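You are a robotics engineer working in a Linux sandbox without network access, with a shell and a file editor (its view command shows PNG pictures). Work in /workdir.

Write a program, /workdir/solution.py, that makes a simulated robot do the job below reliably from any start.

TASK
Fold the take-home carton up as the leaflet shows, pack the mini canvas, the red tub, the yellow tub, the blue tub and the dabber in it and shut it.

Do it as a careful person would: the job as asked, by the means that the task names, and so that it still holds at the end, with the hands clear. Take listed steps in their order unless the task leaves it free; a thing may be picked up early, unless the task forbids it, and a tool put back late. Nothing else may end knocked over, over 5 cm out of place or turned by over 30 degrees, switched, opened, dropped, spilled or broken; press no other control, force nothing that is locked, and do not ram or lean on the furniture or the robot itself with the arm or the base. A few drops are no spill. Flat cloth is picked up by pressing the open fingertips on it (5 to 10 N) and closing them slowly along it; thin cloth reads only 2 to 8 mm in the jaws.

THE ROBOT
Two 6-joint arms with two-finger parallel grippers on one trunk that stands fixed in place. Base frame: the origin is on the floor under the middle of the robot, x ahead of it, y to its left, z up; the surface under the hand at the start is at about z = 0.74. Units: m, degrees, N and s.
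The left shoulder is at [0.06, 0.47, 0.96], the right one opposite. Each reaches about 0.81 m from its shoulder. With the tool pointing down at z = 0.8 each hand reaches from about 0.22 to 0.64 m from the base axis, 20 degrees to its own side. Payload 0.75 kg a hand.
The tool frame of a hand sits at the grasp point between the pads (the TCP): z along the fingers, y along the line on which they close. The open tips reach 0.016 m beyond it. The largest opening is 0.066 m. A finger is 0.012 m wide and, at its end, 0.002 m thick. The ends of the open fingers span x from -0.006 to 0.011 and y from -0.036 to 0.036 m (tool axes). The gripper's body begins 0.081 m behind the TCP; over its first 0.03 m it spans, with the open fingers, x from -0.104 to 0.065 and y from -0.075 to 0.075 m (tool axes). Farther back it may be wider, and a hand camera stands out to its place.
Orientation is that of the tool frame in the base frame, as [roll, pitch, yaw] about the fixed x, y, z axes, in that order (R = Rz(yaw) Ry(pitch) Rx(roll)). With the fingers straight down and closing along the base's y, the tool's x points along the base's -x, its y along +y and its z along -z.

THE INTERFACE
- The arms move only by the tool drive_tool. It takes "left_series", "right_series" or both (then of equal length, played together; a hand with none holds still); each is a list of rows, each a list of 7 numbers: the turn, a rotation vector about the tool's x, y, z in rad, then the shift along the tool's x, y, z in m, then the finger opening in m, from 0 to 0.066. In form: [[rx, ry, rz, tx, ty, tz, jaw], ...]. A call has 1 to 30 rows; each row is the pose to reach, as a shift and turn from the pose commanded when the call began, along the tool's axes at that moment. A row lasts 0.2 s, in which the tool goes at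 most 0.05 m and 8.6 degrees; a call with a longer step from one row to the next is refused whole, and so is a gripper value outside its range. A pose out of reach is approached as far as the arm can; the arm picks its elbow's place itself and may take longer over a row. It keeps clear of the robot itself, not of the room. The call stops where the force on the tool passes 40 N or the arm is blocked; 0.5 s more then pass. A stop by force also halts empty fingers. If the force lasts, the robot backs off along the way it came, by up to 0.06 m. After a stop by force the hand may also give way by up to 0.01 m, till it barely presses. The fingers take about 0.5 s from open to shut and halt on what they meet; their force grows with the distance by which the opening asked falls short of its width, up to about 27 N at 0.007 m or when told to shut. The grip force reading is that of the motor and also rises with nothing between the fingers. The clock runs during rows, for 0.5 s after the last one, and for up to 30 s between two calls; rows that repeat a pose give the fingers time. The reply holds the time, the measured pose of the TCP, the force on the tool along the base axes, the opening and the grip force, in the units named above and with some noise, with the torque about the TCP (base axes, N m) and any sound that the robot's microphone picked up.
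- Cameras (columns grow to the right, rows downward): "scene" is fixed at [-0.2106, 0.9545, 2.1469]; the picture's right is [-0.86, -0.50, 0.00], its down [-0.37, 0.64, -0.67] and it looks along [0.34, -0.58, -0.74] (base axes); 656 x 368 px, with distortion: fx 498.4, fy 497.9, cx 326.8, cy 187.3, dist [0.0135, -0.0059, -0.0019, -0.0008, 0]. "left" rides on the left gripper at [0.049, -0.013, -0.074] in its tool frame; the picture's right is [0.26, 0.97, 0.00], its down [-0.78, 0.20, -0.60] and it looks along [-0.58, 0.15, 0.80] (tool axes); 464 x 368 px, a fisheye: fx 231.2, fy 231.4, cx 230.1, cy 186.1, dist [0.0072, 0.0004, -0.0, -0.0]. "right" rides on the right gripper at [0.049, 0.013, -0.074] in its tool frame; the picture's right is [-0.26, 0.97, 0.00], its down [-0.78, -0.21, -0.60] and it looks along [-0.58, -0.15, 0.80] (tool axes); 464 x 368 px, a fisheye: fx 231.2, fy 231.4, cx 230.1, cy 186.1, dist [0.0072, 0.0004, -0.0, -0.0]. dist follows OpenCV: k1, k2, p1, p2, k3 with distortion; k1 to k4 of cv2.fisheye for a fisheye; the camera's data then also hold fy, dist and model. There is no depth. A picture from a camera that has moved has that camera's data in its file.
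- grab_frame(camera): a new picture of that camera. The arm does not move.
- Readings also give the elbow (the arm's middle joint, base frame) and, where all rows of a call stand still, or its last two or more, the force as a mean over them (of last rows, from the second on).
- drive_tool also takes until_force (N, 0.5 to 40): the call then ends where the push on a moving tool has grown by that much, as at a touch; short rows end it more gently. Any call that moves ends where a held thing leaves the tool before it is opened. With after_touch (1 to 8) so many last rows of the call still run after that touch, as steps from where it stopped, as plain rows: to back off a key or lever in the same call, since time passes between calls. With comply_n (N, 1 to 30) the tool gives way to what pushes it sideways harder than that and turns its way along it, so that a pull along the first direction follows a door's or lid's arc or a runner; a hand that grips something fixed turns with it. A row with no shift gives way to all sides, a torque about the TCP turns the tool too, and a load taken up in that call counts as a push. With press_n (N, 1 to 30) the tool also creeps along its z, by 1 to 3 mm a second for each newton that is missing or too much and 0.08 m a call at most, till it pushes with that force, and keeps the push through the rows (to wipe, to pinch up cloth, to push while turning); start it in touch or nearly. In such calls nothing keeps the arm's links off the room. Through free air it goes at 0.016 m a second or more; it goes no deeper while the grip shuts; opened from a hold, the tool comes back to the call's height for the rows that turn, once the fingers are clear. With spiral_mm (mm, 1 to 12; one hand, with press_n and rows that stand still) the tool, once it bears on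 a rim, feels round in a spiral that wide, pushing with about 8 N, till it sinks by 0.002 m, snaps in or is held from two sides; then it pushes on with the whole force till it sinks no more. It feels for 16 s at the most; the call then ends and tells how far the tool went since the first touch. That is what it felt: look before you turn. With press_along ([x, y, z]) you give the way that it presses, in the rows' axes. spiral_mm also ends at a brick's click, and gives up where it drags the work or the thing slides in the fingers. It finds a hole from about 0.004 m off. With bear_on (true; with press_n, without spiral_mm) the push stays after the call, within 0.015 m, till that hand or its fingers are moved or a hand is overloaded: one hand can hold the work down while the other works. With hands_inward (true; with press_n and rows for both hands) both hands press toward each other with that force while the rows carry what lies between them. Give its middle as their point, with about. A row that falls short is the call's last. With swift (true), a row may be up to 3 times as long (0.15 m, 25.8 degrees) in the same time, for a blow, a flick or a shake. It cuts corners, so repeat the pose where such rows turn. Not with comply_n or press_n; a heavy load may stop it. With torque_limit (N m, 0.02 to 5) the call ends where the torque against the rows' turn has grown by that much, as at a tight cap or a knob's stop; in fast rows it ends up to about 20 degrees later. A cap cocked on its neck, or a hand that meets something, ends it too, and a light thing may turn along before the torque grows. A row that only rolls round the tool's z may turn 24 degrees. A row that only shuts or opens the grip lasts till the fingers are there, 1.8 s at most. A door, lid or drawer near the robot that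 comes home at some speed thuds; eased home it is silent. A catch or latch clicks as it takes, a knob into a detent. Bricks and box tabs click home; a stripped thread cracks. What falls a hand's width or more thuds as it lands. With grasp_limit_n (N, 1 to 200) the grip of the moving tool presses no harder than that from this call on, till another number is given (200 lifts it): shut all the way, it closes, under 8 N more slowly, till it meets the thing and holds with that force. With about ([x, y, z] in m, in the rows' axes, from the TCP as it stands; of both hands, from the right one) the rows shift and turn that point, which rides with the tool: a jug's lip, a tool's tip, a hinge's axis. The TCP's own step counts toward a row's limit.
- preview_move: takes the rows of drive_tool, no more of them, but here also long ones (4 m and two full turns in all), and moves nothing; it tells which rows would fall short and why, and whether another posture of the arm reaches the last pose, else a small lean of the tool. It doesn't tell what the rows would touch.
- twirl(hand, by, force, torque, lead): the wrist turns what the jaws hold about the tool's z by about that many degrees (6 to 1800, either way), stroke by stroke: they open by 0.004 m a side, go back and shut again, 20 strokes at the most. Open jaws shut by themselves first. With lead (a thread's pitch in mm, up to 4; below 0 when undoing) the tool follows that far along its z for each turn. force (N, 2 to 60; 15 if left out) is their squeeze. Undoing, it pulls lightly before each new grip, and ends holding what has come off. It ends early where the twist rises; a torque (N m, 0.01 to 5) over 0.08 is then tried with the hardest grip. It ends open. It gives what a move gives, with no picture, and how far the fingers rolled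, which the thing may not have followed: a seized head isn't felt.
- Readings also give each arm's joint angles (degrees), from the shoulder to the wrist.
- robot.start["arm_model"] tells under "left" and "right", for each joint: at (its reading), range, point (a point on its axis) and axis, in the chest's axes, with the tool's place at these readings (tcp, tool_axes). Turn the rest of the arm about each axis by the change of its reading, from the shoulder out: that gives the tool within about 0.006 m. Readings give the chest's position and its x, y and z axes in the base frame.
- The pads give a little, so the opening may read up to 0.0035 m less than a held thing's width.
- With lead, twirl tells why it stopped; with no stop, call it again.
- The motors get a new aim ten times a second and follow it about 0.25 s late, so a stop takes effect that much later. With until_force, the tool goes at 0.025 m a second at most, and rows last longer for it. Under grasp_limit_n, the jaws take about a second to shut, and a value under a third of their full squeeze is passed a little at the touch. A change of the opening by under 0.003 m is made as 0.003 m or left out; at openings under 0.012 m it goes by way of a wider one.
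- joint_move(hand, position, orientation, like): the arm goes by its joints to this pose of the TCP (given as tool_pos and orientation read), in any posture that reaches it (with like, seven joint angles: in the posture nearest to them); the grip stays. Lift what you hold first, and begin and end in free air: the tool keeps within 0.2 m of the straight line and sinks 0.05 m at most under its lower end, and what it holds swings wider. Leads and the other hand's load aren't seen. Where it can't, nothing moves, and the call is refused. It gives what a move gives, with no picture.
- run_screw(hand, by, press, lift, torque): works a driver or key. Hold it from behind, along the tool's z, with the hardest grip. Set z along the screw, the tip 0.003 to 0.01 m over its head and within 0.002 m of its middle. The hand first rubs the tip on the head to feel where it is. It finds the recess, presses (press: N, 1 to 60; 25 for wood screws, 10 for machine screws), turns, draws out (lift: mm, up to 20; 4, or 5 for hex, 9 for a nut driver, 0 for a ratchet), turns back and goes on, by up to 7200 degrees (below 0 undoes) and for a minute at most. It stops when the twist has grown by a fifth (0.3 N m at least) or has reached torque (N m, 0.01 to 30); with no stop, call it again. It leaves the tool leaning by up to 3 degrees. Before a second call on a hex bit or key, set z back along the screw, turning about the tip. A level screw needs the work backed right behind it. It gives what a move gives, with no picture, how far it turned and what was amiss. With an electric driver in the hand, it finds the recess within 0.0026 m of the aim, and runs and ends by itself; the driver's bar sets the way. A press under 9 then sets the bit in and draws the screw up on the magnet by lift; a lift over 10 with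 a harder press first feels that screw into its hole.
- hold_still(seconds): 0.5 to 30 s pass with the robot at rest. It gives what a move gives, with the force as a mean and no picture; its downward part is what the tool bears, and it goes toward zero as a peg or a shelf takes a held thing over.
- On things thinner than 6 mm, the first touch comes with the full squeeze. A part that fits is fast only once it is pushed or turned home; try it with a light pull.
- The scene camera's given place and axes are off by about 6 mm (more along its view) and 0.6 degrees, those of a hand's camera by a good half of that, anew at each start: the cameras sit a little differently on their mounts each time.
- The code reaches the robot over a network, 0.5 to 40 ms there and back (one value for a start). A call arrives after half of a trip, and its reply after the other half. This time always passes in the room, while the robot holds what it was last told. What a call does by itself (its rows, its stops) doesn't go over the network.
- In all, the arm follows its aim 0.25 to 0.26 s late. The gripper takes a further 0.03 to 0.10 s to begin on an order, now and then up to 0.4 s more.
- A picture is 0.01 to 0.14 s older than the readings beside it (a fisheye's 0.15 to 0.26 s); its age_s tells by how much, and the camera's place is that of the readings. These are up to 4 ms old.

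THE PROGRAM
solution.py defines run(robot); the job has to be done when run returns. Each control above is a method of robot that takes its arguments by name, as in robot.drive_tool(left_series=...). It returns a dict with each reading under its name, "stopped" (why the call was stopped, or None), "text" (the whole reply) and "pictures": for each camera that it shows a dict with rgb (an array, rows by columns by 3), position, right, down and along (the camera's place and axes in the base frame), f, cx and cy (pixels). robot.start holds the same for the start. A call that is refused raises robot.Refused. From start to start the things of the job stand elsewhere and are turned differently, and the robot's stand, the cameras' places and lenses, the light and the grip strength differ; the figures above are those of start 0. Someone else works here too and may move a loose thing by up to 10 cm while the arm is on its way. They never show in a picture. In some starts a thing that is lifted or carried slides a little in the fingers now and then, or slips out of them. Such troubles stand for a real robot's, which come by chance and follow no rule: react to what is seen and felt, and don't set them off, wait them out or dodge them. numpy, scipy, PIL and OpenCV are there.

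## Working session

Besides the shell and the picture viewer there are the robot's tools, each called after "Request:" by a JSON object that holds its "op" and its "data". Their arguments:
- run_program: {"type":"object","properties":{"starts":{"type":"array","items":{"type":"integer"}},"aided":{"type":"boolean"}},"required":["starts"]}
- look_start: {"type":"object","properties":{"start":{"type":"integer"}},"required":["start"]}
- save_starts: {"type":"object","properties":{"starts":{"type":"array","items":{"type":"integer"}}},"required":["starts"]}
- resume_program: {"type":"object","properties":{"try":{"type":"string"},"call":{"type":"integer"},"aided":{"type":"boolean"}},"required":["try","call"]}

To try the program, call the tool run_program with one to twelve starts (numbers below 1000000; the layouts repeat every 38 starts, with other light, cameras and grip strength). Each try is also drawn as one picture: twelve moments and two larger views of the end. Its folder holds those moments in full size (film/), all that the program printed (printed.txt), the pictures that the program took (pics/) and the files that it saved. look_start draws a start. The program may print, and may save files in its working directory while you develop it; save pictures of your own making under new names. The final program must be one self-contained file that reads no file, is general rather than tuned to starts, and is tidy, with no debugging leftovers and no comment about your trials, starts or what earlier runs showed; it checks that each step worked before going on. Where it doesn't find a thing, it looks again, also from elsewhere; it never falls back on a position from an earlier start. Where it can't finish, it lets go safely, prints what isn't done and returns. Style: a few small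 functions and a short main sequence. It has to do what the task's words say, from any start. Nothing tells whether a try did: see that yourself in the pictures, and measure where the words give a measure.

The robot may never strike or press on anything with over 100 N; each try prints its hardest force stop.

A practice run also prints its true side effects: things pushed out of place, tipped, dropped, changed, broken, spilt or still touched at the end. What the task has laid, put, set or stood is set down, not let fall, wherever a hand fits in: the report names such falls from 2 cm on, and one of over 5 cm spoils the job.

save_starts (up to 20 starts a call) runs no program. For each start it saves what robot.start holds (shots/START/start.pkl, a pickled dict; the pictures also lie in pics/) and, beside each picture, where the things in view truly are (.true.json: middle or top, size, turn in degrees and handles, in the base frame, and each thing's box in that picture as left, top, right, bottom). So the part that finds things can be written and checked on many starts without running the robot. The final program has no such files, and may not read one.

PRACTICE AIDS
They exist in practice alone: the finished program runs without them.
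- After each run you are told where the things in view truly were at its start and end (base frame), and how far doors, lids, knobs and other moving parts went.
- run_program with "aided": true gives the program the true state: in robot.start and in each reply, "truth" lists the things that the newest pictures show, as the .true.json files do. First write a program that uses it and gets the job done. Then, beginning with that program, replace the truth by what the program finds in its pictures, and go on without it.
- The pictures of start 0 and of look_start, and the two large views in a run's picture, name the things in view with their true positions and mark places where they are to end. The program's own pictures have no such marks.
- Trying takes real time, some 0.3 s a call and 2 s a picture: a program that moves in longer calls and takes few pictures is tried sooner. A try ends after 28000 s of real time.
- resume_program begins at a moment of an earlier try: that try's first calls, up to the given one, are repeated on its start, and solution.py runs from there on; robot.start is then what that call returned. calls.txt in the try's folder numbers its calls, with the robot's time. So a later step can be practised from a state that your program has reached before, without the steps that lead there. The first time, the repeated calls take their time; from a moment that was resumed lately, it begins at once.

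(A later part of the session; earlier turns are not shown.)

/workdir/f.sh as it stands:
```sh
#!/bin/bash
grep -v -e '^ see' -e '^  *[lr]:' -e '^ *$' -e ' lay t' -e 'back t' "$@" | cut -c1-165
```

Request:
{"op": "run_program", "data": {"starts": [8,10,15,18,1], "aided": true}}

```text
start 8: the program ran to its end; ended at 209 s after 196 calls; force stops 3, the hardest at 44 N; side effects: none; picture: runs/031_start8/film.png
truly, at the start (base frame, m): take-home carton middle [0.376, -0.053, 0.741], turned -5.0 degrees; mini canvas middle [0.491, -0.358, 0.754], turned 94.0 degrees; take-home carton inside top [0.376, -0.051, 0.743], turned -5.0 degrees; red tub middle [0.341, 0.435, 0.756], turned -110.0 degrees; yellow tub middle [0.408, 0.411, 0.756], turned -70.0 degrees; blue tub middle [0.476, 0.386, 0.756], turned -30.0 degrees; dabber middle [0.606, -0.355, 0.754], turned -176.0 degrees; take-home carton front wall middle [0.366, -0.173, 0.741], turned to -0.0 degrees (shut 90.0, open 0.0); take-home carton wall top middle [0.364, -0.201, 0.741], turned to -0.0 degrees (shut 90.0, open 0.0); take-home carton left front ear middle [0.251, -0.165, 0.741], turned to -0.0 degrees (shut 90.0, open 0.0); take-home carton inner wall middle [0.362, -0.227, 0.741], turned to 0.0 degrees (shut 90.0, open 0.0); take-home carton left side middle [0.261, -0.043, 0.741], turned to -0.0 degrees (shut 90.0, open 0.0); take-home carton right front ear middle [0.481, -0.185, 0.741], turned to -0.0 degrees (shut 90.0, open 0.0); take-home carton right side middle [0.492, -0.063, 0.741], turned to 0.0 degrees (shut 90.0, open 0.0); take-home carton left lid wing middle [0.291, 0.194, 0.741], turned to 0.0 degrees (shut 90.0, open 0.0); take-home carton lid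 middle [0.396, 0.182, 0.741], turned to 0.0 degrees (shut 90.0, open 0.0)
truly, at the end (base frame, m): take-home carton middle [0.359, -0.064, 0.742], turned -18.0 degrees; mini canvas middle [0.491, -0.358, 0.754], turned 94.0 degrees; take-home carton inside top [0.36, -0.062, 0.743], turned -18.0 degrees; red tub middle [0.341, 0.435, 0.756], turned -110.0 degrees; yellow tub middle [0.408, 0.411, 0.756], turned -70.0 degrees; blue tub middle [0.476, 0.386, 0.756], turned -30.0 degrees; dabber middle [0.606, -0.355, 0.754], turned -176.0 degrees; take-home carton right front ear middle [0.405, -0.208, 0.765], turned to 4.8 degrees (shut 90.0, open 0.0); take-home carton back wall middle [0.397, 0.051, 0.742], turned to 0.1 degrees (shut 90.0, open 0.0); take-home carton right back ear middle [0.498, 0.009, 0.766], turned to -43.7 degrees (shut 90.0, open 0.0); take-home carton right side middle [0.445, -0.092, 0.766], turned to 92.0 degrees (shut 90.0, open 0.0); take-home carton front wall middle [0.322, -0.179, 0.742], turned to 0.3 degrees (shut 90.0, open 0.0); take-home carton wall top middle [0.313, -0.205, 0.742], turned to 0.7 degrees (shut 90.0, open 0.0); take-home carton inner wall middle [0.305, -0.231, 0.743], turned to 0.7 degrees (shut 90.0, open 0.0); take-home carton left back ear middle [0.292, 0.078, 0.766], turned to -39.9 degrees (shut 90.0, open 0.0); take-home carton left side middle [0.273, -0.036, 0.766], turned to 93.5 degrees (shut 90.0, open 0.0)
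truly, parts that move: take-home carton front wall turns from 90 (shut) to 0 (open) degrees: -0 at the start, -5.8 to 0.3 on the way, 0.3 at the end; take-home carton wall top turns from 90 (shut) to 0 (open) degrees: -0 at the start, -0.1 to 2.3 on the way, 0.7 at the end; take-home carton left front ear turns from 90 (shut) to 0 (open) degrees: -0 at the start, -78.1 to -0 on the way, -40.8 at the end; take-home carton inner wall turns from 90 (shut) to 0 (open) degrees: 0 at the start, -0.1 to 2.9 on the way, 0.7 at the end; take-home carton left side turns from 90 (shut) to 0 (open) degrees: -0 at the start, -0 to 161.9 on the way, 93.5 at the end; take-home carton right front ear turns from 90 (shut) to 0 (open) degrees: -0 at the start, -78.9 to 21.6 on the way, 4.8 at the end; take-home carton right side turns from 90 (shut) to 0 (open) degrees: 0 at the start, 0 to 165.2 on the way, 92 at the end; take-home carton left lid wing turns from 90 (shut) to 0 (open) degrees: 0 at the start, 0 to 0 on the way, 0 at the end

start 10: the program ran to its end; ended at 349 s after 326 calls; force stops 0; side effects: none; picture: runs/031_start10/film.png
truly, at the start (base frame, m): take-home carton middle [0.393, -0.104, 0.741], turned 13.0 degrees; mini canvas middle [0.592, -0.386, 0.754], turned -63.0 degrees; take-home carton inside top [0.392, -0.102, 0.743], turned 13.0 degrees; red tub middle [0.482, 0.366, 0.756], turned -94.0 degrees; yellow tub middle [0.553, 0.362, 0.756], turned -54.0 degrees; blue tub middle [0.625, 0.357, 0.756], turned -14.0 degrees; dabber middle [0.488, -0.434, 0.754], turned 27.0 degrees; take-home carton lid flap middle [0.312, 0.234, 0.741], turned to 0.0 degrees (shut 90.0, open 0.0); take-home carton lid middle [0.338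, 0.126, 0.741], turned to -0.0 degrees (shut 90.0, open 0.0); take-home carton right lid wing middle [0.44, 0.154, 0.741], turned to 0.0 degrees (shut 90.0, open 0.0); take-home carton left side middle [0.28, -0.131, 0.741], turned to 0.0 degrees (shut 90.0, open 0.0); take-home carton left lid wing middle [0.234, 0.104, 0.741], turned to 0.0 degrees (shut 90.0, open 0.0); take-home carton left front ear middle [0.309, -0.25, 0.741], turned to -0.0 degrees (shut 90.0, open 0.0); take-home carton back wall middle [0.364, 0.014, 0.741], turned to -0.0 degrees (shut 90.0, open 0.0); take-home carton right back ear middle [0.477, 0.04, 0.741], turned to 0.0 degrees (shut 90.0, open 0.0); take-home carton front wall middle [0.421, -0.221, 0.741], turned to -0.0 degrees (shut 90.0, open 0.0)
truly, at the end (base frame, m): take-home carton middle [0.419, -0.076, 0.742], turned 3.0 degrees; mini canvas middle [0.592, -0.386, 0.754], turned -63.0 degrees; take-home carton inside top [0.419, -0.074, 0.743], turned 3.0 degrees; dabber middle [0.488, -0.434, 0.754], turned 27.0 degrees; take-home carton inner wall middle [0.425, -0.183, 0.802], turned to 29.4 degrees (shut 90.0, open 0.0); take-home carton wall top middle [0.426, -0.201, 0.783], turned to 54.4 degrees (shut 90.0, open 0.0); take-home carton front wall middle [0.425, -0.187, 0.76], turned to 51.5 degrees (shut 90.0, open 0.0); take-home carton right front ear middle [0.486, -0.167, 0.765], turned to 87.7 degrees (shut 90.0, open 0.0); take-home carton left front ear middle [0.362, -0.173, 0.765], turned to 87.7 degrees (shut 90.0, open 0.0); take-home carton left side middle [0.328, -0.08, 0.766], turned to 90.5 degrees (shut 90.0, open 0.0); take-home carton left back ear middle [0.35, 0.015, 0.765], turned to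 86.8 degrees (shut 90.0, open 0.0); take-home carton right side middle [0.511, -0.071, 0.766], turned to 90.5 degrees (shut 90.0, open 0.0); take-home carton right back ear middle [0.479, 0.024, 0.765], turned to 82.2 degrees (shut 90.0, open 0.0); take-home carton back wall middle [0.413, 0.045, 0.742], turned to 0.1 degrees (shut 90.0, open 0.0); take-home carton lid middle [0.407, 0.16, 0.742], turned to -0.1 degrees (shut 90.0, open 0.0); take-home carton left lid wing middle [0.302, 0.158, 0.742], turned to 0.5 degrees (shut 90.0, open 0.0)
truly, parts that move: take-home carton lid flap turns from 90 (shut) to 0 (open) degrees: 0 at the start, 0 to 0 on the way, 0 at the end; take-home carton lid turns from 90 (shut) to 0 (open) degrees: -0 at the start, -0.1 to -0 on the way, -0.1 at the end; take-home carton right lid wing turns from 90 (shut) to 0 (open) degrees: 0 at the start, 0 to 4.5 on the way, 1.3 at the end; take-home carton left side turns from 90 (shut) to 0 (open) degrees: 0 at the start, 0 to 160.9 on the way, 90.5 at the end; take-home carton left lid wing turns from 90 (shut) to 0 (open) degrees: 0 at the start, 0 to 0.5 on the way, 0.5 at the end; take-home carton left front ear turns from 90 (shut) to 0 (open) degrees: -0 at the start, -69.3 to 160 on the way, 87.7 at the end; take-home carton back wall turns from 90 (shut) to 0 (open) degrees: -0 at the start, -2.5 to 8.3 on the way, 0.1 at the end; take-home carton right back ear turns from 90 (shut) to 0 (open) degrees: 0 at the start, -76.8 to 161.6 on the way, 82.2 at the end

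start 15: the program ran to its end; ended at 436 s after 421 calls; force stops 0; side effects: none; picture: runs/031_start15/film.png
truly, at the start (base frame, m): take-home carton middle [0.418, -0.075, 0.741], turned 2.0 degrees; mini canvas middle [0.511, -0.337, 0.754], turned -70.0 degrees; take-home carton inside top [0.418, -0.073, 0.743], turned 2.0 degrees; red tub middle [0.462, 0.522, 0.756], turned 165.0 degrees; yellow tub middle [0.444, 0.453, 0.756], turned -155.0 degrees; blue tub middle [0.426, 0.383, 0.756], turned -115.0 degrees; dabber middle [0.401, -0.372, 0.754], turned 20.0 degrees; take-home carton left side middle [0.303, -0.08, 0.741], turned to 0.0 degrees (shut 90.0, open 0.0); take-home carton left front ear middle [0.308, -0.202, 0.741], turned to -0.0 degrees (shut 90.0, open 0.0); take-home carton left back ear middle [0.298, 0.04, 0.741], turned to 0.0 degrees (shut 90.0, open 0.0); take-home carton front wall middle [0.423, -0.196, 0.741], turned to -0.0 degrees (shut 90.0, open 0.0); take-home carton back wall middle [0.413, 0.046, 0.741], turned to -0.0 degrees (shut 90.0, open 0.0); take-home carton wall top middle [0.424, -0.223, 0.741], turned to -0.0 degrees (shut 90.0, open 0.0); take-home carton inner wall middle [0.425, -0.25, 0.741], turned to 0.0 degrees (shut 90.0, open 0.0); take-home carton right side middle [0.534, -0.07, 0.741], turned to 0.0 degrees (shut 90.0, open 0.0); take-home carton lid flap middle [0.404, 0.272, 0.741], turned to 0.0 degrees (shut 90.0, open 0.0)
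truly, at the end (base frame, m): take-home carton middle [0.415, -0.065, 0.741], turned 0.0 degrees; mini canvas middle [0.511, -0.337, 0.754], turned -70.0 degrees; take-home carton inside top [0.415, -0.064, 0.743], turned 0.0 degrees; red tub middle [0.462, 0.528, 0.756], turned 166.0 degrees; dabber middle [0.401, -0.372, 0.754], turned 20.0 degrees; take-home carton inner wall middle [0.416, -0.173, 0.8], turned to 56.6 degrees (shut 90.0, open 0.0); take-home carton wall top middle [0.416, -0.192, 0.783], turned to 36.4 degrees (shut 90.0, open 0.0); take-home carton front wall middle [0.416, -0.177, 0.76], turned to 51.4 degrees (shut 90.0, open 0.0); take-home carton left back ear middle [0.349, 0.029, 0.766], turned to 86.7 degrees (shut 90.0, open 0.0); take-home carton right front ear middle [0.479, -0.16, 0.766], turned to 85.9 degrees (shut 90.0, open 0.0); take-home carton left front ear middle [0.353, -0.16, 0.766], turned to 87.5 degrees (shut 90.0, open 0.0); take-home carton left side middle [0.323, -0.066, 0.766], turned to 88.2 degrees (shut 90.0, open 0.0); take-home carton back wall middle [0.414, 0.056, 0.742], turned to 0.3 degrees (shut 90.0, open 0.0); take-home carton right back ear middle [0.48, 0.031, 0.766], turned to 84.9 degrees (shut 90.0, open 0.0); take-home carton right side middle [0.507, -0.065, 0.766], turned to 88.2 degrees (shut 90.0, open 0.0); take-home carton lid middle [0.414, 0.171, 0.742], turned to -0.3 degrees (shut 90.0, open 0.0)
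truly, parts that move: take-home carton left side turns from 90 (shut) to 0 (open) degrees: 0 at the start, 0 to 160.6 on the way, 88.2 at the end; take-home carton left front ear turns from 90 (shut) to 0 (open) degrees: -0 at the start, -67.2 to 172 on the way, 87.5 at the end; take-home carton left back ear turns from 90 (shut) to 0 (open) degrees: 0 at the start, -72.8 to 172 on the way, 86.7 at the end; take-home carton front wall turns from 90 (shut) to 0 (open) degrees: -0 at the start, -3.7 to 91.6 on the way, 51.4 at the end; take-home carton back wall turns from 90 (shut) to 0 (open) degrees: -0 at the start, -2.4 to 7 on the way, 0.3 at the end; take-home carton wall top turns from 90 (shut) to 0 (open) degrees: -0 at the start, -0 to 68.9 on the way, 36.4 at the end; take-home carton inner wall turns from 90 (shut) to 0 (open) degrees: 0 at the start, 0 to 112.2 on the way, 56.6 at the end; take-home carton right side turns from 90 (shut) to 0 (open) degrees: 0 at the start, 0 to 162.2 on the way, 88.2 at the end

start 18: the program ran to its end; ended at 317 s after 305 calls; force stops 2, the hardest at 40 N; side effects: th box right side is still touched; picture: runs/031_start18/film.png
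truly, at the start (base frame, m): take-home carton middle [0.378, -0.072, 0.741], turned 6.0 degrees; mini canvas middle [0.502, -0.435, 0.754], turned -124.0 degrees; take-home carton inside top [0.378, -0.07, 0.743], turned 6.0 degrees; red tub middle [0.416, 0.445, 0.756], turned -112.0 degrees; yellow tub middle [0.483, 0.418, 0.756], turned -72.0 degrees; blue tub middle [0.549, 0.391, 0.756], turned -32.0 degrees; dabber middle [0.41, -0.366, 0.754], turned -34.0 degrees; take-home carton left side middle [0.263, -0.084, 0.741], turned to -0.0 degrees (shut 90.0, open 0.0); take-home carton lid middle [0.354, 0.163, 0.741], turned to -0.0 degrees (shut 90.0, open 0.0); take-home carton left lid wing middle [0.248, 0.155, 0.741], turned to 0.0 degrees (shut 90.0, open 0.0); take-home carton back wall middle [0.366, 0.048, 0.741], turned to -0.0 degrees (shut 90.0, open 0.0); take-home carton left back ear middle [0.251, 0.036, 0.741], turned to 0.0 degrees (shut 90.0, open 0.0); take-home carton lid flap middle [0.342, 0.274, 0.741], turned to 0.0 degrees (shut 90.0, open 0.0); take-home carton left front ear middle [0.276, -0.206, 0.741], turned to -0.0 degrees (shut 90.0, open 0.0); take-home carton right lid wing middle [0.458, 0.178, 0.741], turned to 0.0 degrees (shut 90.0, open 0.0); take-home carton front wall middle [0.391, -0.192, 0.741], turned to -0.0 degrees (shut 90.0, open 0.0)
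truly, at the end (base frame, m): take-home carton middle [0.219, 0.106, 0.102], turned -163.0 degrees; mini canvas middle [0.502, -0.435, 0.754], turned -124.0 degrees; take-home carton inside top [0.218, 0.107, 0.101], turned -163.0 degrees; red tub middle [0.43, 0.467, 0.756], turned -118.0 degrees; yellow tub middle [0.494, 0.433, 0.756], turned -79.0 degrees; blue tub middle [0.557, 0.399, 0.756], turned -39.0 degrees; dabber middle [0.41, -0.366, 0.754], turned -34.0 degrees; canvas board middle [0.452, -0.401, 0.749], turned -124.0 degrees; carton leaflet middle [0.762, -0.007, 0.873], turned -100.0 degrees
truly, parts that move: take-home carton left side turns from 90 (shut) to 0 (open) degrees: -0 at the start, -0 to 153.9 on the way, 90.1 at the end; take-home carton lid turns from 90 (shut) to 0 (open) degrees: -0 at the start, -0.6 to 3 on the way, 1.2 at the end; take-home carton left lid wing turns from 90 (shut) to 0 (open) degrees: 0 at the start, 0 to 0.1 on the way, 0.1 at the end; take-home carton back wall turns from 90 (shut) to 0 (open) degrees: -0 at the start, -0 to 11.6 on the way, 7.4 at the end; take-home carton left back ear turns from 90 (shut) to 0 (open) degrees: 0 at the start, -45.3 to 0.1 on the way, -23.1 at the end; take-home carton lid flap turns from 90 (shut) to 0 (open) degrees: 0 at the start, 0 to 0 on the way, 0 at the end; take-home carton left front ear turns from 90 (shut) to 0 (open) degrees: -0 at the start, -50.9 to 1.5 on the way, 1.5 at the end; take-home carton right lid wing turns from 90 (shut) to 0 (open) degrees: 0 at the start, 0 to 4.3 on the way, 1.3 at the end

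start 1: the program ran to its end; ended at 317 s after 285 calls; force stops 1, the hardest at 40 N; side effects: none; picture: runs/031_start1/film.png
truly, at the start (base frame, m): take-home carton middle [0.439, -0.062, 0.741], turned 16.0 degrees; mini canvas middle [0.466, -0.38, 0.754], turned 76.0 degrees; take-home carton inside top [0.439, -0.06, 0.743], turned 16.0 degrees; red tub middle [0.318, 0.373, 0.756], turned -61.0 degrees; yellow tub middle [0.381, 0.409, 0.756], turned -21.0 degrees; blue tub middle [0.443, 0.444, 0.756], turned 19.0 degrees; dabber middle [0.576, -0.412, 0.754], turned 166.0 degrees; take-home carton left front ear middle [0.361, -0.211, 0.741], turned to -0.0 degrees (shut 90.0, open 0.0); take-home carton front wall middle [0.472, -0.178, 0.741], turned to -0.0 degrees (shut 90.0, open 0.0); take-home carton left side middle [0.328, -0.093, 0.741], turned to 0.0 degrees (shut 90.0, open 0.0); take-home carton wall top middle [0.479, -0.204, 0.741], turned to -0.0 degrees (shut 90.0, open 0.0); take-home carton inner wall middle [0.486, -0.23, 0.741], turned to 0.0 degrees (shut 90.0, open 0.0); take-home carton left lid wing middle [0.273, 0.141, 0.741], turned to 0.0 degrees (shut 90.0, open 0.0); take-home carton lid middle [0.376, 0.166, 0.741], turned to 0.0 degrees (shut 90.0, open 0.0); take-home carton left back ear middle [0.296, 0.023, 0.741], turned to 0.0 degrees (shut 90.0, open 0.0); take-home carton back wall middle [0.407, 0.055, 0.741], turned to -0.0 degrees (shut 90.0, open 0.0)
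truly, at the end (base frame, m): take-home carton middle [0.451, -0.054, 0.742], turned 16.0 degrees; mini canvas middle [0.466, -0.38, 0.754], turned 76.0 degrees; take-home carton inside top [0.45, -0.053, 0.743], turned 16.0 degrees; red tub middle [0.444, 0.276, 0.75], turned -89.0 degrees; yellow tub middle [0.361, 0.452, 0.756], turned -30.0 degrees; blue tub middle [0.446, 0.445, 0.756], turned 20.0 degrees; dabber middle [0.576, -0.412, 0.754], turned 166.0 degrees; take-home carton left front ear middle [0.401, -0.196, 0.765], turned to 4.4 degrees (shut 90.0, open 0.0); take-home carton left side middle [0.365, -0.079, 0.766], turned to 95.2 degrees (shut 90.0, open 0.0); take-home carton left back ear middle [0.317, 0.025, 0.767], turned to -41.6 degrees (shut 90.0, open 0.0); take-home carton back wall middle [0.418, 0.062, 0.743], turned to 3.2 degrees (shut 90.0, open 0.0); take-home carton right back ear middle [0.487, 0.058, 0.767], turned to 80.4 degrees (shut 90.0, open 0.0); take-home carton front wall middle [0.484, -0.17, 0.742], turned to 0.2 degrees (shut 90.0, open 0.0); take-home carton wall top middle [0.492, -0.197, 0.742], turned to 0.5 degrees (shut 90.0, open 0.0); take-home carton inner wall middle [0.499, -0.223, 0.743], turned to 1.2 degrees (shut 90.0, open 0.0); take-home carton right side middle [0.54, -0.029, 0.766], turned to 87.7 degrees (shut 90.0, open 0.0)
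truly, parts that move: take-home carton left front ear turns from 90 (shut) to 0 (open) degrees: -0 at the start, -72.3 to 21.2 on the way, 4.4 at the end; take-home carton front wall turns from 90 (shut) to 0 (open) degrees: -0 at the start, -6.6 to 0.6 on the way, 0.2 at the end; take-home carton left side turns from 90 (shut) to 0 (open) degrees: 0 at the start, 0 to 161.6 on the way, 95.2 at the end; take-home carton wall top turns from 90 (shut) to 0 (open) degrees: -0 at the start, -0.1 to 2.8 on the way, 0.5 at the end; take-home carton inner wall turns from 90 (shut) to 0 (open) degrees: 0 at the start, 0 to 2.9 on the way, 1.2 at the end; take-home carton left lid wing turns from 90 (shut) to 0 (open) degrees: 0 at the start, 0 to 0.1 on the way, 0.1 at the end; take-home carton lid turns from 90 (shut) to 0 (open) degrees: 0 at the start, -0.1 to 9.2 on the way, 3.2 at the end; take-home carton left back ear turns from 90 (shut) to 0 (open) degrees: 0 at the start, -76.3 to 0.1 on the way, -41.6 at the end
```

```bash
cd /workdir; for s in 8 10 15 18 1; do echo "=== $s"; ./f.sh runs/031_start$s/log.txt | grep -v -e stance -e 'bears [0-9.]* reads \[[^]]*\]$' -e '^  File' -e '^    ' | cut -c1-150 | head -48; done
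```

```text
=== 8
   !! 8 stopped in row 2 (left hand): the force on the tool passed its limit at 44 N  (hand on the other arm); 
#10 slid to [0.405 -0.07 ] t=9.5 | l [8 195 68] e[1 6 4] F[-3 9 0] gap 0.0/0 | | [0.391, -0.063, 0.742] -2.0 0
#19 slid to [0.405 -0.07 ] t=15.9 | l [8 197 68] e[5 6 4] F[-4 9 0] gap 0.0/0 | | [0.395, -0.065, 0.742] -2.0 0
SCOOP sideL lean 0 N9 F13 g6.5 0.0 0.2 -> 0.2 [0.402, -0.07] 2.0
SCOOP sideL lean 0 N3 F11 g8.8 0.1 0.2 -> 0.2 [0.402, -0.07] 2.0
SCOOP sideL lean 0 N9 F11 g6.6 6.6 0.2 -> 7.9 [0.404, -0.071] 3.0
SCOOP sideL lean 0 N0 F8 g5.6 4.9 7.7 -> 47.3 [0.405, -0.071] 4.0
== mark 66 scoopL
   !! 74 right hand out of reach: row 1 (row 1: the arm would meet the robot's body; short by 0.008 m and 0.0 degrees)
#79 over t=83.3 | r [-65 -53 21] e[-6 3 -0] F[-15 -6 17] gap 0.0/26 | sideL=143 fearL=-15 bearL=-15 | [0.405, -0.07, 0.741] 4.0 0
#85 one t=87.6 | r [-59 -54 12] e[-3 1 -5] F[-11 -1 23] gap 0.0/26 | sideL=161 fearL=-77 bearL=-77 | [0.405, -0.07, 0.741] 4.0 0
  bears 22.0 reads [-11.  -2.  22.] 10.9 reads [-8.  6. 23.]
#89 two t=90.9 | r [-59 -53 12] e[-3 1 -5] F[-11 -1 22] gap 0.0/26 | fearL=-75 bearL=-67 | [0.406, -0.07, 0.741] 4.0 0
  bears 22.0 reads [-11.  -2.  22.] 15.7 reads [-9.  5. 29.]
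#91 two t=91.7 | r [-59 -53 12] e[-3 1 -6] F[-11 -1 22] gap 0.0/25 | | [0.406, -0.07, 0.741] 4.0 0
#94 laid t=95.6 | r [-115 -55  73] e[1 -1 7] F[5 5 -2] gap 0.0/26 | sideL=94 fearL=-41 bearL=-40 | [0.408, -0.071, 0.741] 4.0 0
== mark 95 sideL
#109 rocked t=116.0 | r [-90 -50 89] e[-3 1 9] F[-0 0 -6] gap 30.2/0 | sideR=17 wingR=12 | [0.411, -0.074, 0.742] 5.0 0
== mark 109 rockR
#118 slid to [0.37 -0.06] t=124.6 | l [-2 186 66] e[0 0 2] F[0 2 -5] gap 0.0/0 | | [0.378, -0.06, 0.742] 2.0 0
SCOOP sideR lean 16 N0 F6 g4.2 4.5 12.5 -> 43.4 [0.377, -0.065] 1.0
== mark 136 scoopR
#149 over t=158.2 | r [64 -56 28] e[3 -0 4] F[7 2 7] gap 0.0/26 | sideR=138 fearR=-5 bearR=-5 | [0.38, -0.068, 0.741] 1.0 0
#154 one t=161.8 | r [51 -56 15] e[-5 -3 -3] F[7 -4 29] gap 0.0/26 | sideR=162 fearR=-79 bearR=-79 | [0.379, -0.07, 0.741] 0.0 0
  bears 16.9 reads [11.  3. 27.] 8.8 reads [-7. 15. 23.]
#158 two t=165.2 | r [52 -56 14] e[-7 -4 -4] F[11 3 27] gap 0.0/26 | | [0.377, -0.07, 0.741] 0.0 0
  bears 20.9 reads [ 9. -2. 25.] 15.4 reads [-6. 14. 28.]
#161 two t=166.9 | r [52 -55 12] e[-8 -4 -6] F[9 -2 25] gap 0.0/26 | sideR=165 | [0.377, -0.07, 0.741] -1.0 0
   !! 162 stopped in row 9 (left hand): the force on the tool passed its limit at 40 N ; 
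#164 laid t=171.3 | r [109 -43 66] e[-3 4 -4] F[-8 -6 2] gap 0.0/26 | sideR=96 fearR=-44 bearR=-44 | [0.381, -0.074, 0.741] 0.0 0
== mark 165 sideR
#180 eared t=190.4 | r [94 -105  54] e[-1 1 -4] F[8 5 -4] gap 51.0/0 | sideR=98 fearR=0 | [0.375, -0.075, 0.741] -5.0 0
== mark 181 fearR
#195 eared t=207.4 | r [115 -97 51] e[-3 -2 -2] F[7 7 -4] gap 51.0/0 | sideR=92 fearR=5 | [0.359, -0.065, 0.741] -18.0 0
== mark 196 fearR
Traceback (most recent call last):
AssertionError: fearR
== mark 196 end
=== 10
#9 slid to [0.405 -0.07 ] t=9.5 | l [15 200 62] e[3 3 -2] F[-1 0 -4] gap 0.0/26 | | [0.41, -0.072, 0.742] 5.0 0
SCOOP sideL lean 0 N9 F11 g6.4 0.0 -0.1 -> 0.2 [0.415, -0.077] 6.0
SCOOP sideL lean 0 N3 F11 g6.3 6.3 0.3 -> 7.8 [0.418, -0.077] 7.0
SCOOP sideL lean 0 N0 F8 g5.2 4.6 8.0 -> 45.9 [0.419, -0.077] 8.0
== mark 50 scoopL
#58 slid to [0.405 -0.07 ] t=60.1 | l [6 195 64] e[1 3 0] F[-1 1 -4] gap 0.0/26 | sideL=46 | [0.416, -0.076, 0.742] 5.0 0
#70 over t=73.4 | r [-65 -57 20] e[-5 2 1] F[-17 -7 20] gap 0.0/19 | sideL=144 fearL=-19 bearL=-19 | [0.418, -0.078, 0.741] 5.0 0
#73 one t=75.4 | r [-63 -56 17] e[-8 -1 -2] F[-16 -10 23] gap 0.0/20 | sideL=151 fearL=-40 bearL=-40 | [0.418, -0.079, 0.741] 5.0 0
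  bears 17.5 reads [-12.  -5.  23.] 9.0 reads [-8.  9. 23.]
#76 two t=77.9 | r [-61 -56 13] e[2 -1 -7] F[-13 -3 23] gap 0.0/19 | sideL=160 fearL=-67 bearL=-70 | [0.425, -0.077, 0.741] 6.0 0
  bears 22.0 reads [-14.  -6.  30.] 15.4 reads [-11.  11.  31.]
#79 two t=79.4 | r [-61 -56 12] e[3 -1 -7] F[-14 -4 30] gap 0.0/18 | bearL=-74 | [0.426, -0.077, 0.741] 6.0 0
#82 laid t=83.5 | r [-119 -52  74] e[2 0 2] F[5 3 -4] gap 0.0/18 | sideL=93 fearL=-37 bearL=-38 | [0.428, -0.08, 0.741] 5.0 0
== mark 83 sideL
#91 slid to [0.405 -0.07 ] t=92.3 | l [0 187 65] e[1 2 1] F[-2 1 -5] gap 0.0/26 | | [0.411, -0.07, 0.742] 2.0 0
#105 rocked t=110.9 | r [-91 -52 83] e[-1 2 3] F[-0 0 -5] gap 30.4/0 | sideR=18 | [0.414, -0.069, 0.742] 3.0 0
== mark 105 rockR
#113 slid to [0.37 -0.06] t=118.7 | l [-3 186 66] e[1 1 2] F[1 -1 -4] gap 0.0/26 | | [0.376, -0.059, 0.742] 1.0 0
SCOOP sideR lean 25 N0 F5 g3.6 3.2 16.9 -> 46.3 [0.377, -0.062] 0.0
== mark 132 scoopR
#145 over t=153.7 | r [63 -57 28] e[6 -1 5] F[5 -3 6] gap 0.0/23 | sideR=138 fearR=-6 bearR=-6 | [0.377, -0.062, 0.741] 0.0 0
#149 one t=156.5 | r [56 -57 15] e[1 -1 -4] F[10 -2 29] gap 0.0/23 | sideR=161 fearR=-72 bearR=-74 | [0.377, -0.062, 0.741] 0.0 0
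  bears 19.5 reads [ 4. -5. 28.] 9.6 reads [-7. 13. 22.]
#153 two t=160.1 | r [55 -57 15] e[1 -1 -4] F[4 -5 28] gap 0.0/22 | bearR=-76 | [0.377, -0.062, 0.741] 0.0 0
  bears 22.0 reads [ 3. -7. 29.] 13.4 reads [-6. 12. 30.]
#155 two t=160.8 | r [55 -57 15] e[1 -1 -4] F[3 -7 29] gap 0.0/23 | | [0.377, -0.062, 0.741] 0.0 0
#158 laid t=165.0 | r [110 -54 68] e[-2 -0 -3] F[-8 -4 2] gap 0.0/23 | sideR=95 fearR=-40 bearR=-42 | [0.377, -0.064, 0.741] 0.0 0
== mark 159 sideR
   !! 170 stopped in row 3 (right hand): the arm was blocked (hand on something outside); 
#172 eared t=181.9 | r [113 -102  62] e[0 -4 4] F[8 6 -3] gap 51.8/0 | fearR=5 | [0.361, -0.062, 0.741] -9.0 0
== mark 173 fearR
#181 slid to [0.37 -0.06] t=191.0 | l [-7 192 66] e[-2 -1 2] F[0 -0 -5] gap 0.0/26 | | [0.368, -0.058, 0.742] -2.0 0
#195 eared t=207.7 | r [78 -113  58] e[-1 -4 4] F[8 5 -4] gap 51.4/0 | sideR=83 fearR=83 | [0.368, -0.058, 0.741] -3.0 0
== mark 196 fearR
#211 eared t=228.7 | l [87 109 71] e[-3 -1 1] F[-1 -0 -5] gap 51.8/0 | sideR=91 bearR=83 | [0.368, -0.058, 0.741] -3.0 0
== mark 212 bearR
#220 slid to [0.41 -0.07] t=237.8 | l [-3 185 66] e[1 1 2] F[-1 1 -4] gap 0.0/26 | | [0.41, -0.069, 0.742] -1.0 0
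#235 eared t=255.0 | r [-134 -111  62] e[-3 -4 4] F[2 2 -4] gap 50.6/0 | fearL=4 | [0.436, -0.05, 0.741] 11.0 0
== mark 236 fearL
#244 slid to [0.41 -0.07] t=264.3 | l [2 190 66] e[1 1 2] F[-1 0 -5] gap 0.0/26 | | [0.424, -0.073, 0.742] 5.0 0
#259 eared t=281.4 | r [-80 -111  64] e[-0 -3 7] F[5 3 -6] gap 51.6/0 | sideL=84 fearL=79 | [0.425, -0.073, 0.741] 5.0 0
== mark 260 fearL
#274 eared t=302.4 | l [-90 110 72] e[0 -0 3] F[4 -5 -5] gap 51.7/0 | sideL=87 bearL=87 | [0.424, -0.072, 0.741] 5.0 0
== mark 275 bearL
#287 grip t=316.8 | l [-93 37 32] e[-0 -4 2] F[-1 2 0] gap 2.3/11 | hold 30 | | [0.424, -0.072, 0.742] 5.0 0
   !! 288 left hand out of reach: row 8 (row 8: the arm is stretched; short by 0.011 m and 2.0 degrees)
#289 rock t=319.1 | l [-93 12 102] e[-1 -25 19] F[-4 9 -2] gap 2.3/11 | hold 30 | front=34 back=-2 sideR=89 | [0.426, -0.088, 0.796] 5.0 34
#292 rocked t=322.7 | l [-94 30 93] e[1 -21 14] F[0 1 -4] gap 30.4/0 | front=14 back=-0 | [0.425, -0.081, 0.742] 4.0 0
=== 15
SCOOP sideL lean -16 N9 F10 g6.5 0.0 -0.0 -> 0.5 [0.425, -0.081] 4.0
SCOOP sideL lean -16 N3 F11 g7.7 0.1 0.5 -> 0.1 [0.43, -0.082] 7.0
SCOOP sideL lean -16 N9 F10 g7.8 0.0 0.1 -> 1.2 [0.434, -0.082] 10.0
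SCOOP sideL lean -16 N3 F12 g7.7 0.1 1.2 -> 0.2 [0.444, -0.082] 16.0
== mark 46 scoopL
#54 slid to [0.405 -0.07 ] t=54.3 | l [12 197 64] e[3 2 -0] F[0 -0 -5] gap 0.0/20 | | [0.436, -0.077, 0.742] 12.0 0
#63 slid to [0.405 -0.07 ] t=62.0 | l [9 195 66] e[4 4 2] F[1 -1 -5] gap 0.0/20 | | [0.43, -0.074, 0.742] 9.0 0
SCOOP sideL lean 0 N9 F11 g6.5 0.0 0.0 -> 0.1 [0.434, -0.08] 10.0
SCOOP sideL lean 0 N3 F10 g7.0 6.0 0.2 -> -0.0 [0.435, -0.08] 10.0
SCOOP sideL lean 0 N9 F12 g6.7 0.0 0.0 -> 1.1 [0.436, -0.081] 11.0
SCOOP sideL lean 0 N3 F11 g7.2 7.2 1.1 -> 43.7 [0.438, -0.081] 12.0
== mark 110 scoopL
#118 slid to [0.405 -0.07 ] t=118.2 | l [7 197 63] e[3 3 -1] F[0 0 -5] gap 0.0/20 | sideL=44 | [0.43, -0.076, 0.742] 9.0 0
#126 slid to [0.405 -0.07 ] t=124.7 | l [7 194 62] e[1 2 -2] F[0 1 -5] gap 0.0/20 | | [0.425, -0.075, 0.742] 8.0 0
#138 over t=137.8 | r [-66 -57 20] e[-5 1 0] F[-14 -4 16] gap 0.0/18 | sideL=143 fearL=-16 bearL=-16 | [0.428, -0.077, 0.741] 8.0 0
#141 one t=139.8 | r [-63 -56 16] e[-7 -2 -3] F[-19 -10 22] gap 0.0/18 | sideL=149 fearL=-34 bearL=-34 | [0.429, -0.078, 0.741] 8.0 0
  bears 20.5 reads [-7. -2. 27.] 9.4 reads [-8.  8. 23.]
#147 two t=144.4 | r [-63 -55 11] e[4 -0 -8] F[-7 -1 27] gap 0.0/18 | sideL=161 fearL=-67 bearL=-72 | [0.439, -0.075, 0.741] 9.0 0
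  bears 22.0 reads [-6. -2. 28.] 13.7 reads [-12.  11.  28.]
#149 two t=145.2 | r [-62 -55 11] e[4 -0 -8] F[-7 -1 28] gap 0.0/18 | | [0.439, -0.075, 0.741] 9.0 0
#152 laid t=149.1 | r [-125 -49  74] e[-1 0 1] F[6 3 -5] gap 0.0/18 | sideL=93 fearL=-36 bearL=-38 | [0.44, -0.077, 0.741] 9.0 0
== mark 153 sideL
#162 slid to [0.405 -0.07 ] t=158.4 | l [3 187 68] e[2 -0 4] F[-1 0 -4] gap 0.0/20 | | [0.419, -0.071, 0.742] 5.0 0
#176 rocked t=176.2 | r [-88 -53 83] e[-1 2 3] F[-2 -1 -5] gap 30.2/0 | sideR=18 | [0.42, -0.068, 0.742] 6.0 0
== mark 176 rockR
#185 slid to [0.37 -0.06] t=185.1 | l [-3 187 64] e[1 1 0] F[-0 1 -4] gap 0.0/19 | | [0.38, -0.06, 0.742] 2.0 0
SCOOP sideR lean 25 N0 F5 g4.2 4.4 14.0 -> 44.8 [0.382, -0.066] 1.0
== mark 204 scoopR
#216 over t=218.2 | r [63 -54 30] e[4 0 6] F[8 1 7] gap 0.0/20 | sideR=138 fearR=-6 bearR=-6 | [0.383, -0.068, 0.741] 1.0 0
#221 one t=221.7 | r [54 -55 16] e[-1 1 -3] F[7 -4 30] gap 0.0/20 | sideR=161 fearR=-74 bearR=-79 | [0.383, -0.068, 0.741] 1.0 0
  bears 19.0 reads [ 7. -2. 24.] 9.0 reads [-7. 13. 22.]
#224 two t=224.2 | r [54 -55 16] e[-1 1 -4] F[7 -2 24] gap 0.0/19 | | [0.383, -0.068, 0.741] 1.0 0
  bears 22.0 reads [ 3. -6. 31.] 14.6 reads [-6. 16. 30.]
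#227 two t=226.0 | r [54 -55 15] e[-1 1 -4] F[3 -6 31] gap 0.0/20 | | [0.383, -0.068, 0.741] 1.0 0
#230 laid t=230.1 | r [111 -51 68] e[-3 0 -4] F[-8 -5 1] gap 0.0/20 | sideR=95 fearR=-42 bearR=-43 | [0.382, -0.069, 0.741] 1.0 0
== mark 231 sideR
   !! 242 stopped in row 3 (right hand): the arm was blocked (hand on something outside); 
#244 eared t=246.5 | r [119 -92 58] e[-3 -1 -0] F[7 7 -4] gap 51.6/0 | fearR=5 | [0.363, -0.065, 0.741] -12.0 0
== mark 245 fearR
#254 slid to [0.37 -0.06] t=256.3 | l [-20 190 66] e[-3 -3 2] F[0 1 -5] gap 0.0/20 | | [0.369, -0.059, 0.742] -5.0 0
#268 eared t=272.2 | r [77 -112  56] e[-1 -3 1] F[9 5 -4] gap 51.6/0 | sideR=86 fearR=82 | [0.369, -0.06, 0.741] -6.0 0
== mark 269 fearR
#277 slid to [0.37 -0.06] t=281.4 | l [-15 188 65] e[-3 -3 1] F[-1 1 -5] gap 0.0/20 | | [0.371, -0.057, 0.742] -3.0 0
#292 eared t=299.2 | l [84 108 67] e[-4 -1 -2] F[-1 -0 -6] gap 52.1/0 | sideR=91 bearR=85 | [0.371, -0.057, 0.741] -3.0 0
== mark 293 bearR
#302 slid to [0.41 -0.07] t=309.1 | l [1 187 67] e[5 6 3] F[0 1 -5] gap 0.0/1 | | [0.408, -0.066, 0.742] -2.0 0
#317 eared t=327.4 | r [-129 -106  68] e[-2 -0 6] F[4 3 -5] gap 51.6/0 | fearL=4 | [0.433, -0.047, 0.741] 9.0 0
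== mark 318 fearL
=== 18
   !! 6 left hand out of reach: row 1 (row 1: the arm would meet the other arm; short by 0.012 m and 2.0 degrees)
   !! 8 stopped in row 3 (right hand): the force on the tool passed its limit at 40 N  (hand on the other arm); 
#10 slid to [0.405 -0.07 ] t=9.7 | l [48 207 54] e[9 19 -11] F[-0 8 -9] gap 0.0/25 | | [0.382, -0.066, 0.742] 5.0 0
   !! 15 left hand out of reach: row 1 (row 1: the arm would meet the other arm; short by 0.011 m and 2.0 degrees) stopped in row 1 (left hand): the a
#19 slid to [0.405 -0.07 ] t=17.4 | l [12 213 54] e[9 19 -10] F[-0 9 -9] gap 0.0/25 | | [0.405, -0.068, 0.742] 1.0 0
SCOOP sideL lean -8 N9 F11 g6.0 0.0 0.2 -> 0.2 [0.409, -0.07] 3.0
SCOOP sideL lean -8 N3 F12 g7.2 0.1 0.3 -> 0.2 [0.41, -0.071] 4.0
SCOOP sideL lean -8 N9 F11 g6.6 0.0 0.3 -> 0.2 [0.413, -0.072] 5.0
SCOOP sideL lean -8 N3 F11 g7.0 0.2 0.2 -> 0.1 [0.414, -0.072] 6.0
== mark 61 scoopL
#70 slid to [0.405 -0.07 ] t=68.0 | l [10 190 68] e[2 1 4] F[-1 1 -4] gap 0.0/25 | | [0.41, -0.073, 0.742] 4.0 0
SCOOP sideL lean 0 N9 F12 g6.0 0.0 0.0 -> -0.1 [0.415, -0.077] 5.0
SCOOP sideL lean 0 N3 F11 g7.0 0.1 0.1 -> 0.2 [0.417, -0.078] 6.0
SCOOP sideL lean 0 N9 F10 g6.8 6.5 0.3 -> 0.3 [0.419, -0.078] 6.0
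SCOOP sideL lean 0 N3 F9 g7.1 0.0 0.3 -> 0.6 [0.419, -0.078] 7.0
== mark 120 scoopL
#128 slid to [0.405 -0.07 ] t=125.7 | l [5 194 64] e[1 3 -0] F[-1 1 -5] gap 0.0/25 | | [0.417, -0.076, 0.742] 5.0 0
SCOOP sideL lean 0 N9 F11 g8.4 6.7 0.4 -> 42.4 [0.423, -0.082] 6.0
== mark 147 scoopL
#156 slid to [0.405 -0.07 ] t=156.1 | l [4 193 63] e[1 3 -1] F[-0 1 -5] gap 0.0/25 | sideL=42 | [0.415, -0.074, 0.742] 4.0 0
#168 over t=170.2 | r [-68 -40 19] e[-7 -2 1] F[-17 -9 18] gap 0.0/26 | sideL=143 fearL=-17 bearL=-17 | [0.419, -0.079, 0.741] 5.0 0
#171 one t=172.3 | r [-66 -41 16] e[-7 -6 -3] F[-21 -13 21] gap 0.0/26 | sideL=149 fearL=-34 bearL=-34 | [0.423, -0.079, 0.741] 5.0 0
  bears 16.5 reads [-12.  -8.  23.] 9.0 reads [-8.  9. 24.]
#174 two t=174.8 | r [-64 -41 14] e[4 -3 -5] F[-13 -7 23] gap 0.0/26 | sideL=153 fearL=-46 bearL=-44 | [0.432, -0.075, 0.741] 5.0 0
  bears 20.3 reads [-9. -6. 30.] 15.1 reads [-7.  4. 28.]
#179 two t=177.8 | r [-65 -41 15] e[4 -2 -4] F[-9 -6 30] gap 0.0/26 | fearL=-51 | [0.433, -0.075, 0.741] 5.0 0
#182 laid t=181.9 | r [-118 -28  77] e[-0 -3 1] F[7 3 -4] gap 0.0/26 | sideL=90 fearL=-25 bearL=-22 | [0.422, -0.086, 0.741] 4.0 0
== mark 183 sideL
#199 rocked t=203.4 | r [-93 -54 83] e[-1 -0 3] F[-1 -1 -5] gap 30.2/0 | sideL=88 sideR=17 | [0.426, -0.084, 0.742] 4.0 0
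== mark 199 rockR
#207 slid to [0.37 -0.06] t=212.4 | l [-7 190 69] e[-3 2 4] F[-1 1 -5] gap 0.0/25 | | [0.379, -0.062, 0.742] 2.0 0
SCOOP sideR lean 25 N0 F6 g3.8 4.5 12.6 -> 43.6 [0.38, -0.069] 1.0
== mark 226 scoopR
#239 over t=246.4 | r [62 -55 30] e[4 -1 5] F[6 -1 9] gap 0.0/18 | sideR=138 fearR=-5 bearR=-5 | [0.38, -0.068, 0.741] 1.0 0
#245 one t=250.7 | r [55 -55 16] e[-0 1 -3] F[8 -2 27] gap 0.0/19 | sideR=161 fearR=-74 bearR=-79 | [0.38, -0.068, 0.741] 1.0 0
  bears 20.1 reads [ 8. -1. 27.] 8.7 reads [-7. 13. 21.]
#250 two t=254.7 | r [54 -54 16] e[-1 0 -4] F[8 -2 27] gap 0.0/19 | | [0.38, -0.069, 0.741] 1.0 0
  bears 22.0 reads [ 5. -5. 33.] 12.8 reads [-6. 15. 26.]
#252 two t=255.5 | r [54 -54 16] e[-1 0 -4] F[5 -5 33] gap 0.0/19 | | [0.38, -0.069, 0.741] 1.0 0
#255 laid t=259.7 | r [109 -55 72] e[-4 -0 0] F[-10 -5  2] gap 0.0/18 | sideR=96 fearR=-42 bearR=-44 | [0.379, -0.069, 0.741] 1.0 0
== mark 256 sideR
   !! 268 stopped in row 3 (right hand): the arm was blocked (hand on something outside); 
#270 eared t=277.3 | r [108 -107  41] e[1 -14 -14] F[13  8 -15] gap 51.9/0 | front=-4 back=8 sideL=94 sideR=103 fearR=20 | [0.37, -0.07, 0.754] -9.0 8
== mark 271 fearR
   !! 276 right hand out of reach: row 1 (row 1: joint 6 at its end (1 is at the shoulder); short by 0.027 m and 2.0 degrees)
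   !! 277 stopped in row 2 (left hand): the force on the tool passed its limit at 40 N ; 
#280 slid to [0.37 -0.06] t=289.3 | l [38 123 62] e[-2 -4 3] F[0 -0 -4] gap 0.0/0 | front=-2 back=2 sideR=95 fearR=11 bearR=-30 | [0.315, 0.015, 0.768
   !! 284 right hand out of reach: row 4 (row 4: joint 6 at its end (1 is at the shoulder); short by 0.012 m and 3.0 degrees) heard: thud
=== 1
#10 slid to [0.405 -0.07 ] t=10.2 | l [-2 198 64] e[-3 -2 1] F[-0 -2 -4] gap 0.0/20 | | [0.43, -0.072, 0.742] 8.0 0
#19 slid to [0.405 -0.07 ] t=17.7 | l [0 198 64] e[-2 -0 2] F[1 0 -4] gap 0.0/20 | | [0.419, -0.072, 0.742] 5.0 0
SCOOP sideL lean 0 N9 F12 g7.5 7.0 0.1 -> 0.2 [0.424, -0.076] 6.0
SCOOP sideL lean 0 N3 F11 g8.3 7.0 0.1 -> 4.0 [0.425, -0.076] 6.0
SCOOP sideL lean 0 N0 F9 g5.2 5.8 4.0 -> 47.1 [0.427, -0.077] 7.0
== mark 60 scoopL
#68 slid to [0.405 -0.07 ] t=72.4 | l [1 190 61] e[-1 -0 -2] F[-1 0 -4] gap 0.0/19 | sideL=47 | [0.421, -0.074, 0.742] 6.0 0
#77 slid to [0.405 -0.07 ] t=79.8 | l [4 193 66] e[3 3 3] F[-1 1 -5] gap 0.0/20 | | [0.419, -0.074, 0.742] 5.0 0
#89 over t=93.5 | r [-64 -55 22] e[-2 0 1] F[-14 -4 16] gap 0.0/20 | sideL=143 fearL=-17 bearL=-17 | [0.421, -0.077, 0.741] 5.0 0
#94 one t=97.1 | r [-58 -55 13] e[-3 0 -6] F[-15 -7 27] gap 0.0/20 | sideL=160 fearL=-72 bearL=-76 | [0.421, -0.077, 0.741] 5.0 0
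  bears 18.3 reads [-10.  -3.  22.] 9.0 reads [-10.  11.  23.]
#97 two t=99.7 | r [-59 -55 13] e[2 1 -6] F[-10 -2 22] gap 0.0/19 | bearL=-74 | [0.428, -0.077, 0.741] 4.0 0
  bears 22.0 reads [-12.  -4.  30.] 14.4 reads [-10.   9.  29.]
#101 two t=102.0 | r [-58 -55 12] e[3 1 -7] F[-12 -3 30] gap 0.0/20 | bearL=-76 | [0.428, -0.077, 0.741] 4.0 0
#104 laid t=106.0 | r [-120 -51  73] e[1 -0 2] F[7 4 -4] gap 0.0/20 | sideL=95 fearL=-40 bearL=-42 | [0.432, -0.081, 0.741] 4.0 0
== mark 105 sideL
#119 rocked t=125.7 | r [-85 -48 83] e[0 1 2] F[1 0 -6] gap 30.4/0 | sideR=18 | [0.434, -0.086, 0.742] 4.0 0
== mark 119 rockR
#128 slid to [0.37 -0.06] t=135.3 | l [-7 192 66] e[1 4 3] F[-0 1 -6] gap 0.0/20 | | [0.379, -0.062, 0.742] 1.0 0
SCOOP sideR lean 25 N0 F5 g4.0 4.2 16.8 -> 46.3 [0.38, -0.065] 1.0
== mark 149 scoopR
#161 over t=171.3 | r [65 -58 27] e[5 -4 1] F[8 -1 6] gap 0.0/19 | sideR=139 fearR=-7 bearR=-7 | [0.381, -0.068, 0.741] 1.0 0
#166 one t=175.2 | r [57 -58 16] e[3 -3 -4] F[1 -7 31] gap 0.0/18 | sideR=160 fearR=-69 bearR=-75 | [0.381, -0.068, 0.741] 1.0 0
  bears 17.9 reads [ 4. -5. 25.] 9.0 reads [-7. 14. 24.]
#169 two t=177.9 | r [57 -58 15] e[2 -3 -4] F[4 -5 25] gap 0.0/17 | | [0.381, -0.068, 0.741] 1.0 0
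  bears 22.0 reads [ 2. -5. 32.] 11.5 reads [-7. 15. 26.]
#171 two t=178.8 | r [56 -57 15] e[2 -2 -4] F[2 -5 32] gap 0.0/17 | | [0.381, -0.068, 0.741] 1.0 0
#174 laid t=183.0 | r [108 -52 69] e[-2 1 -2] F[-9 -4 2] gap 0.0/17 | sideR=94 fearR=-39 bearR=-41 | [0.382, -0.069, 0.741] 1.0 0
== mark 175 sideR
   !! 187 stopped in row 3 (right hand): the arm was blocked (hand on something outside); 
#189 eared t=200.7 | r [110 -100  62] e[-1 -4 3] F[9 6 -3] gap 50.9/0 | fearR=4 | [0.369, -0.072, 0.741] -8.0 0
== mark 190 fearR
#198 slid to [0.37 -0.06] t=210.1 | l [-9 183 63] e[-1 -1 0] F[-1 1 -4] gap 0.0/19 | | [0.37, -0.058, 0.742] -2.0 0
#211 eared t=226.8 | r [79 -112  58] e[-0 -4 3] F[8 4 -4] gap 51.5/0 | sideR=82 fearR=88 | [0.37, -0.06, 0.741] -2.0 0
== mark 212 fearR
#227 eared t=247.1 | l [88 108 68] e[-2 -0 -2] F[-1 1 -5] gap 52.2/0 | sideR=88 bearR=81 | [0.37, -0.06, 0.741] -2.0 0
== mark 228 bearR
#237 slid to [0.41 -0.07] t=257.7 | l [-3 191 63] e[5 5 -0] F[-0 -0 -5] gap 0.0/0 | | [0.41, -0.071, 0.742] -2.0 0
   !! 250 stopped in row 3 (right hand): the force on the tool passed its limit at 40 N ; 
#252 eared t=275.2 | r [-116 -108  50] e[-8 0 -6] F[4  7 -16] gap 50.9/0 | front=-2 back=12 sideL=106 fearL=4 | [0.424, -0.064, 0.761] 6.0 12
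== mark 253 fearL
#262 slid to [0.41 -0.07] t=287.0 | l [2 59 77] e[6 5 -1] F[-1 1 -5] gap 0.0/0 | back=4 sideL=95 | [0.453, 0.076, 0.742] 35.0 0
#271 slid to [0.41 -0.07] t=298.5 | l [-6 198 61] e[0 2 -2] F[0 -0 -5] gap 0.0/0 | front=0 back=2 lid=4 | [0.432, -0.069, 0.742] 5.0 0
#284 eared t=315.3 | r [-122 -100  56] e[-2 2 1] F[6 2 -6] gap 52.2/0 | back=3 | [0.452, -0.053, 0.741] 16.0 0
== mark 285 fearL
Traceback (most recent call last):
AssertionError: fearL
== mark 285 end
```

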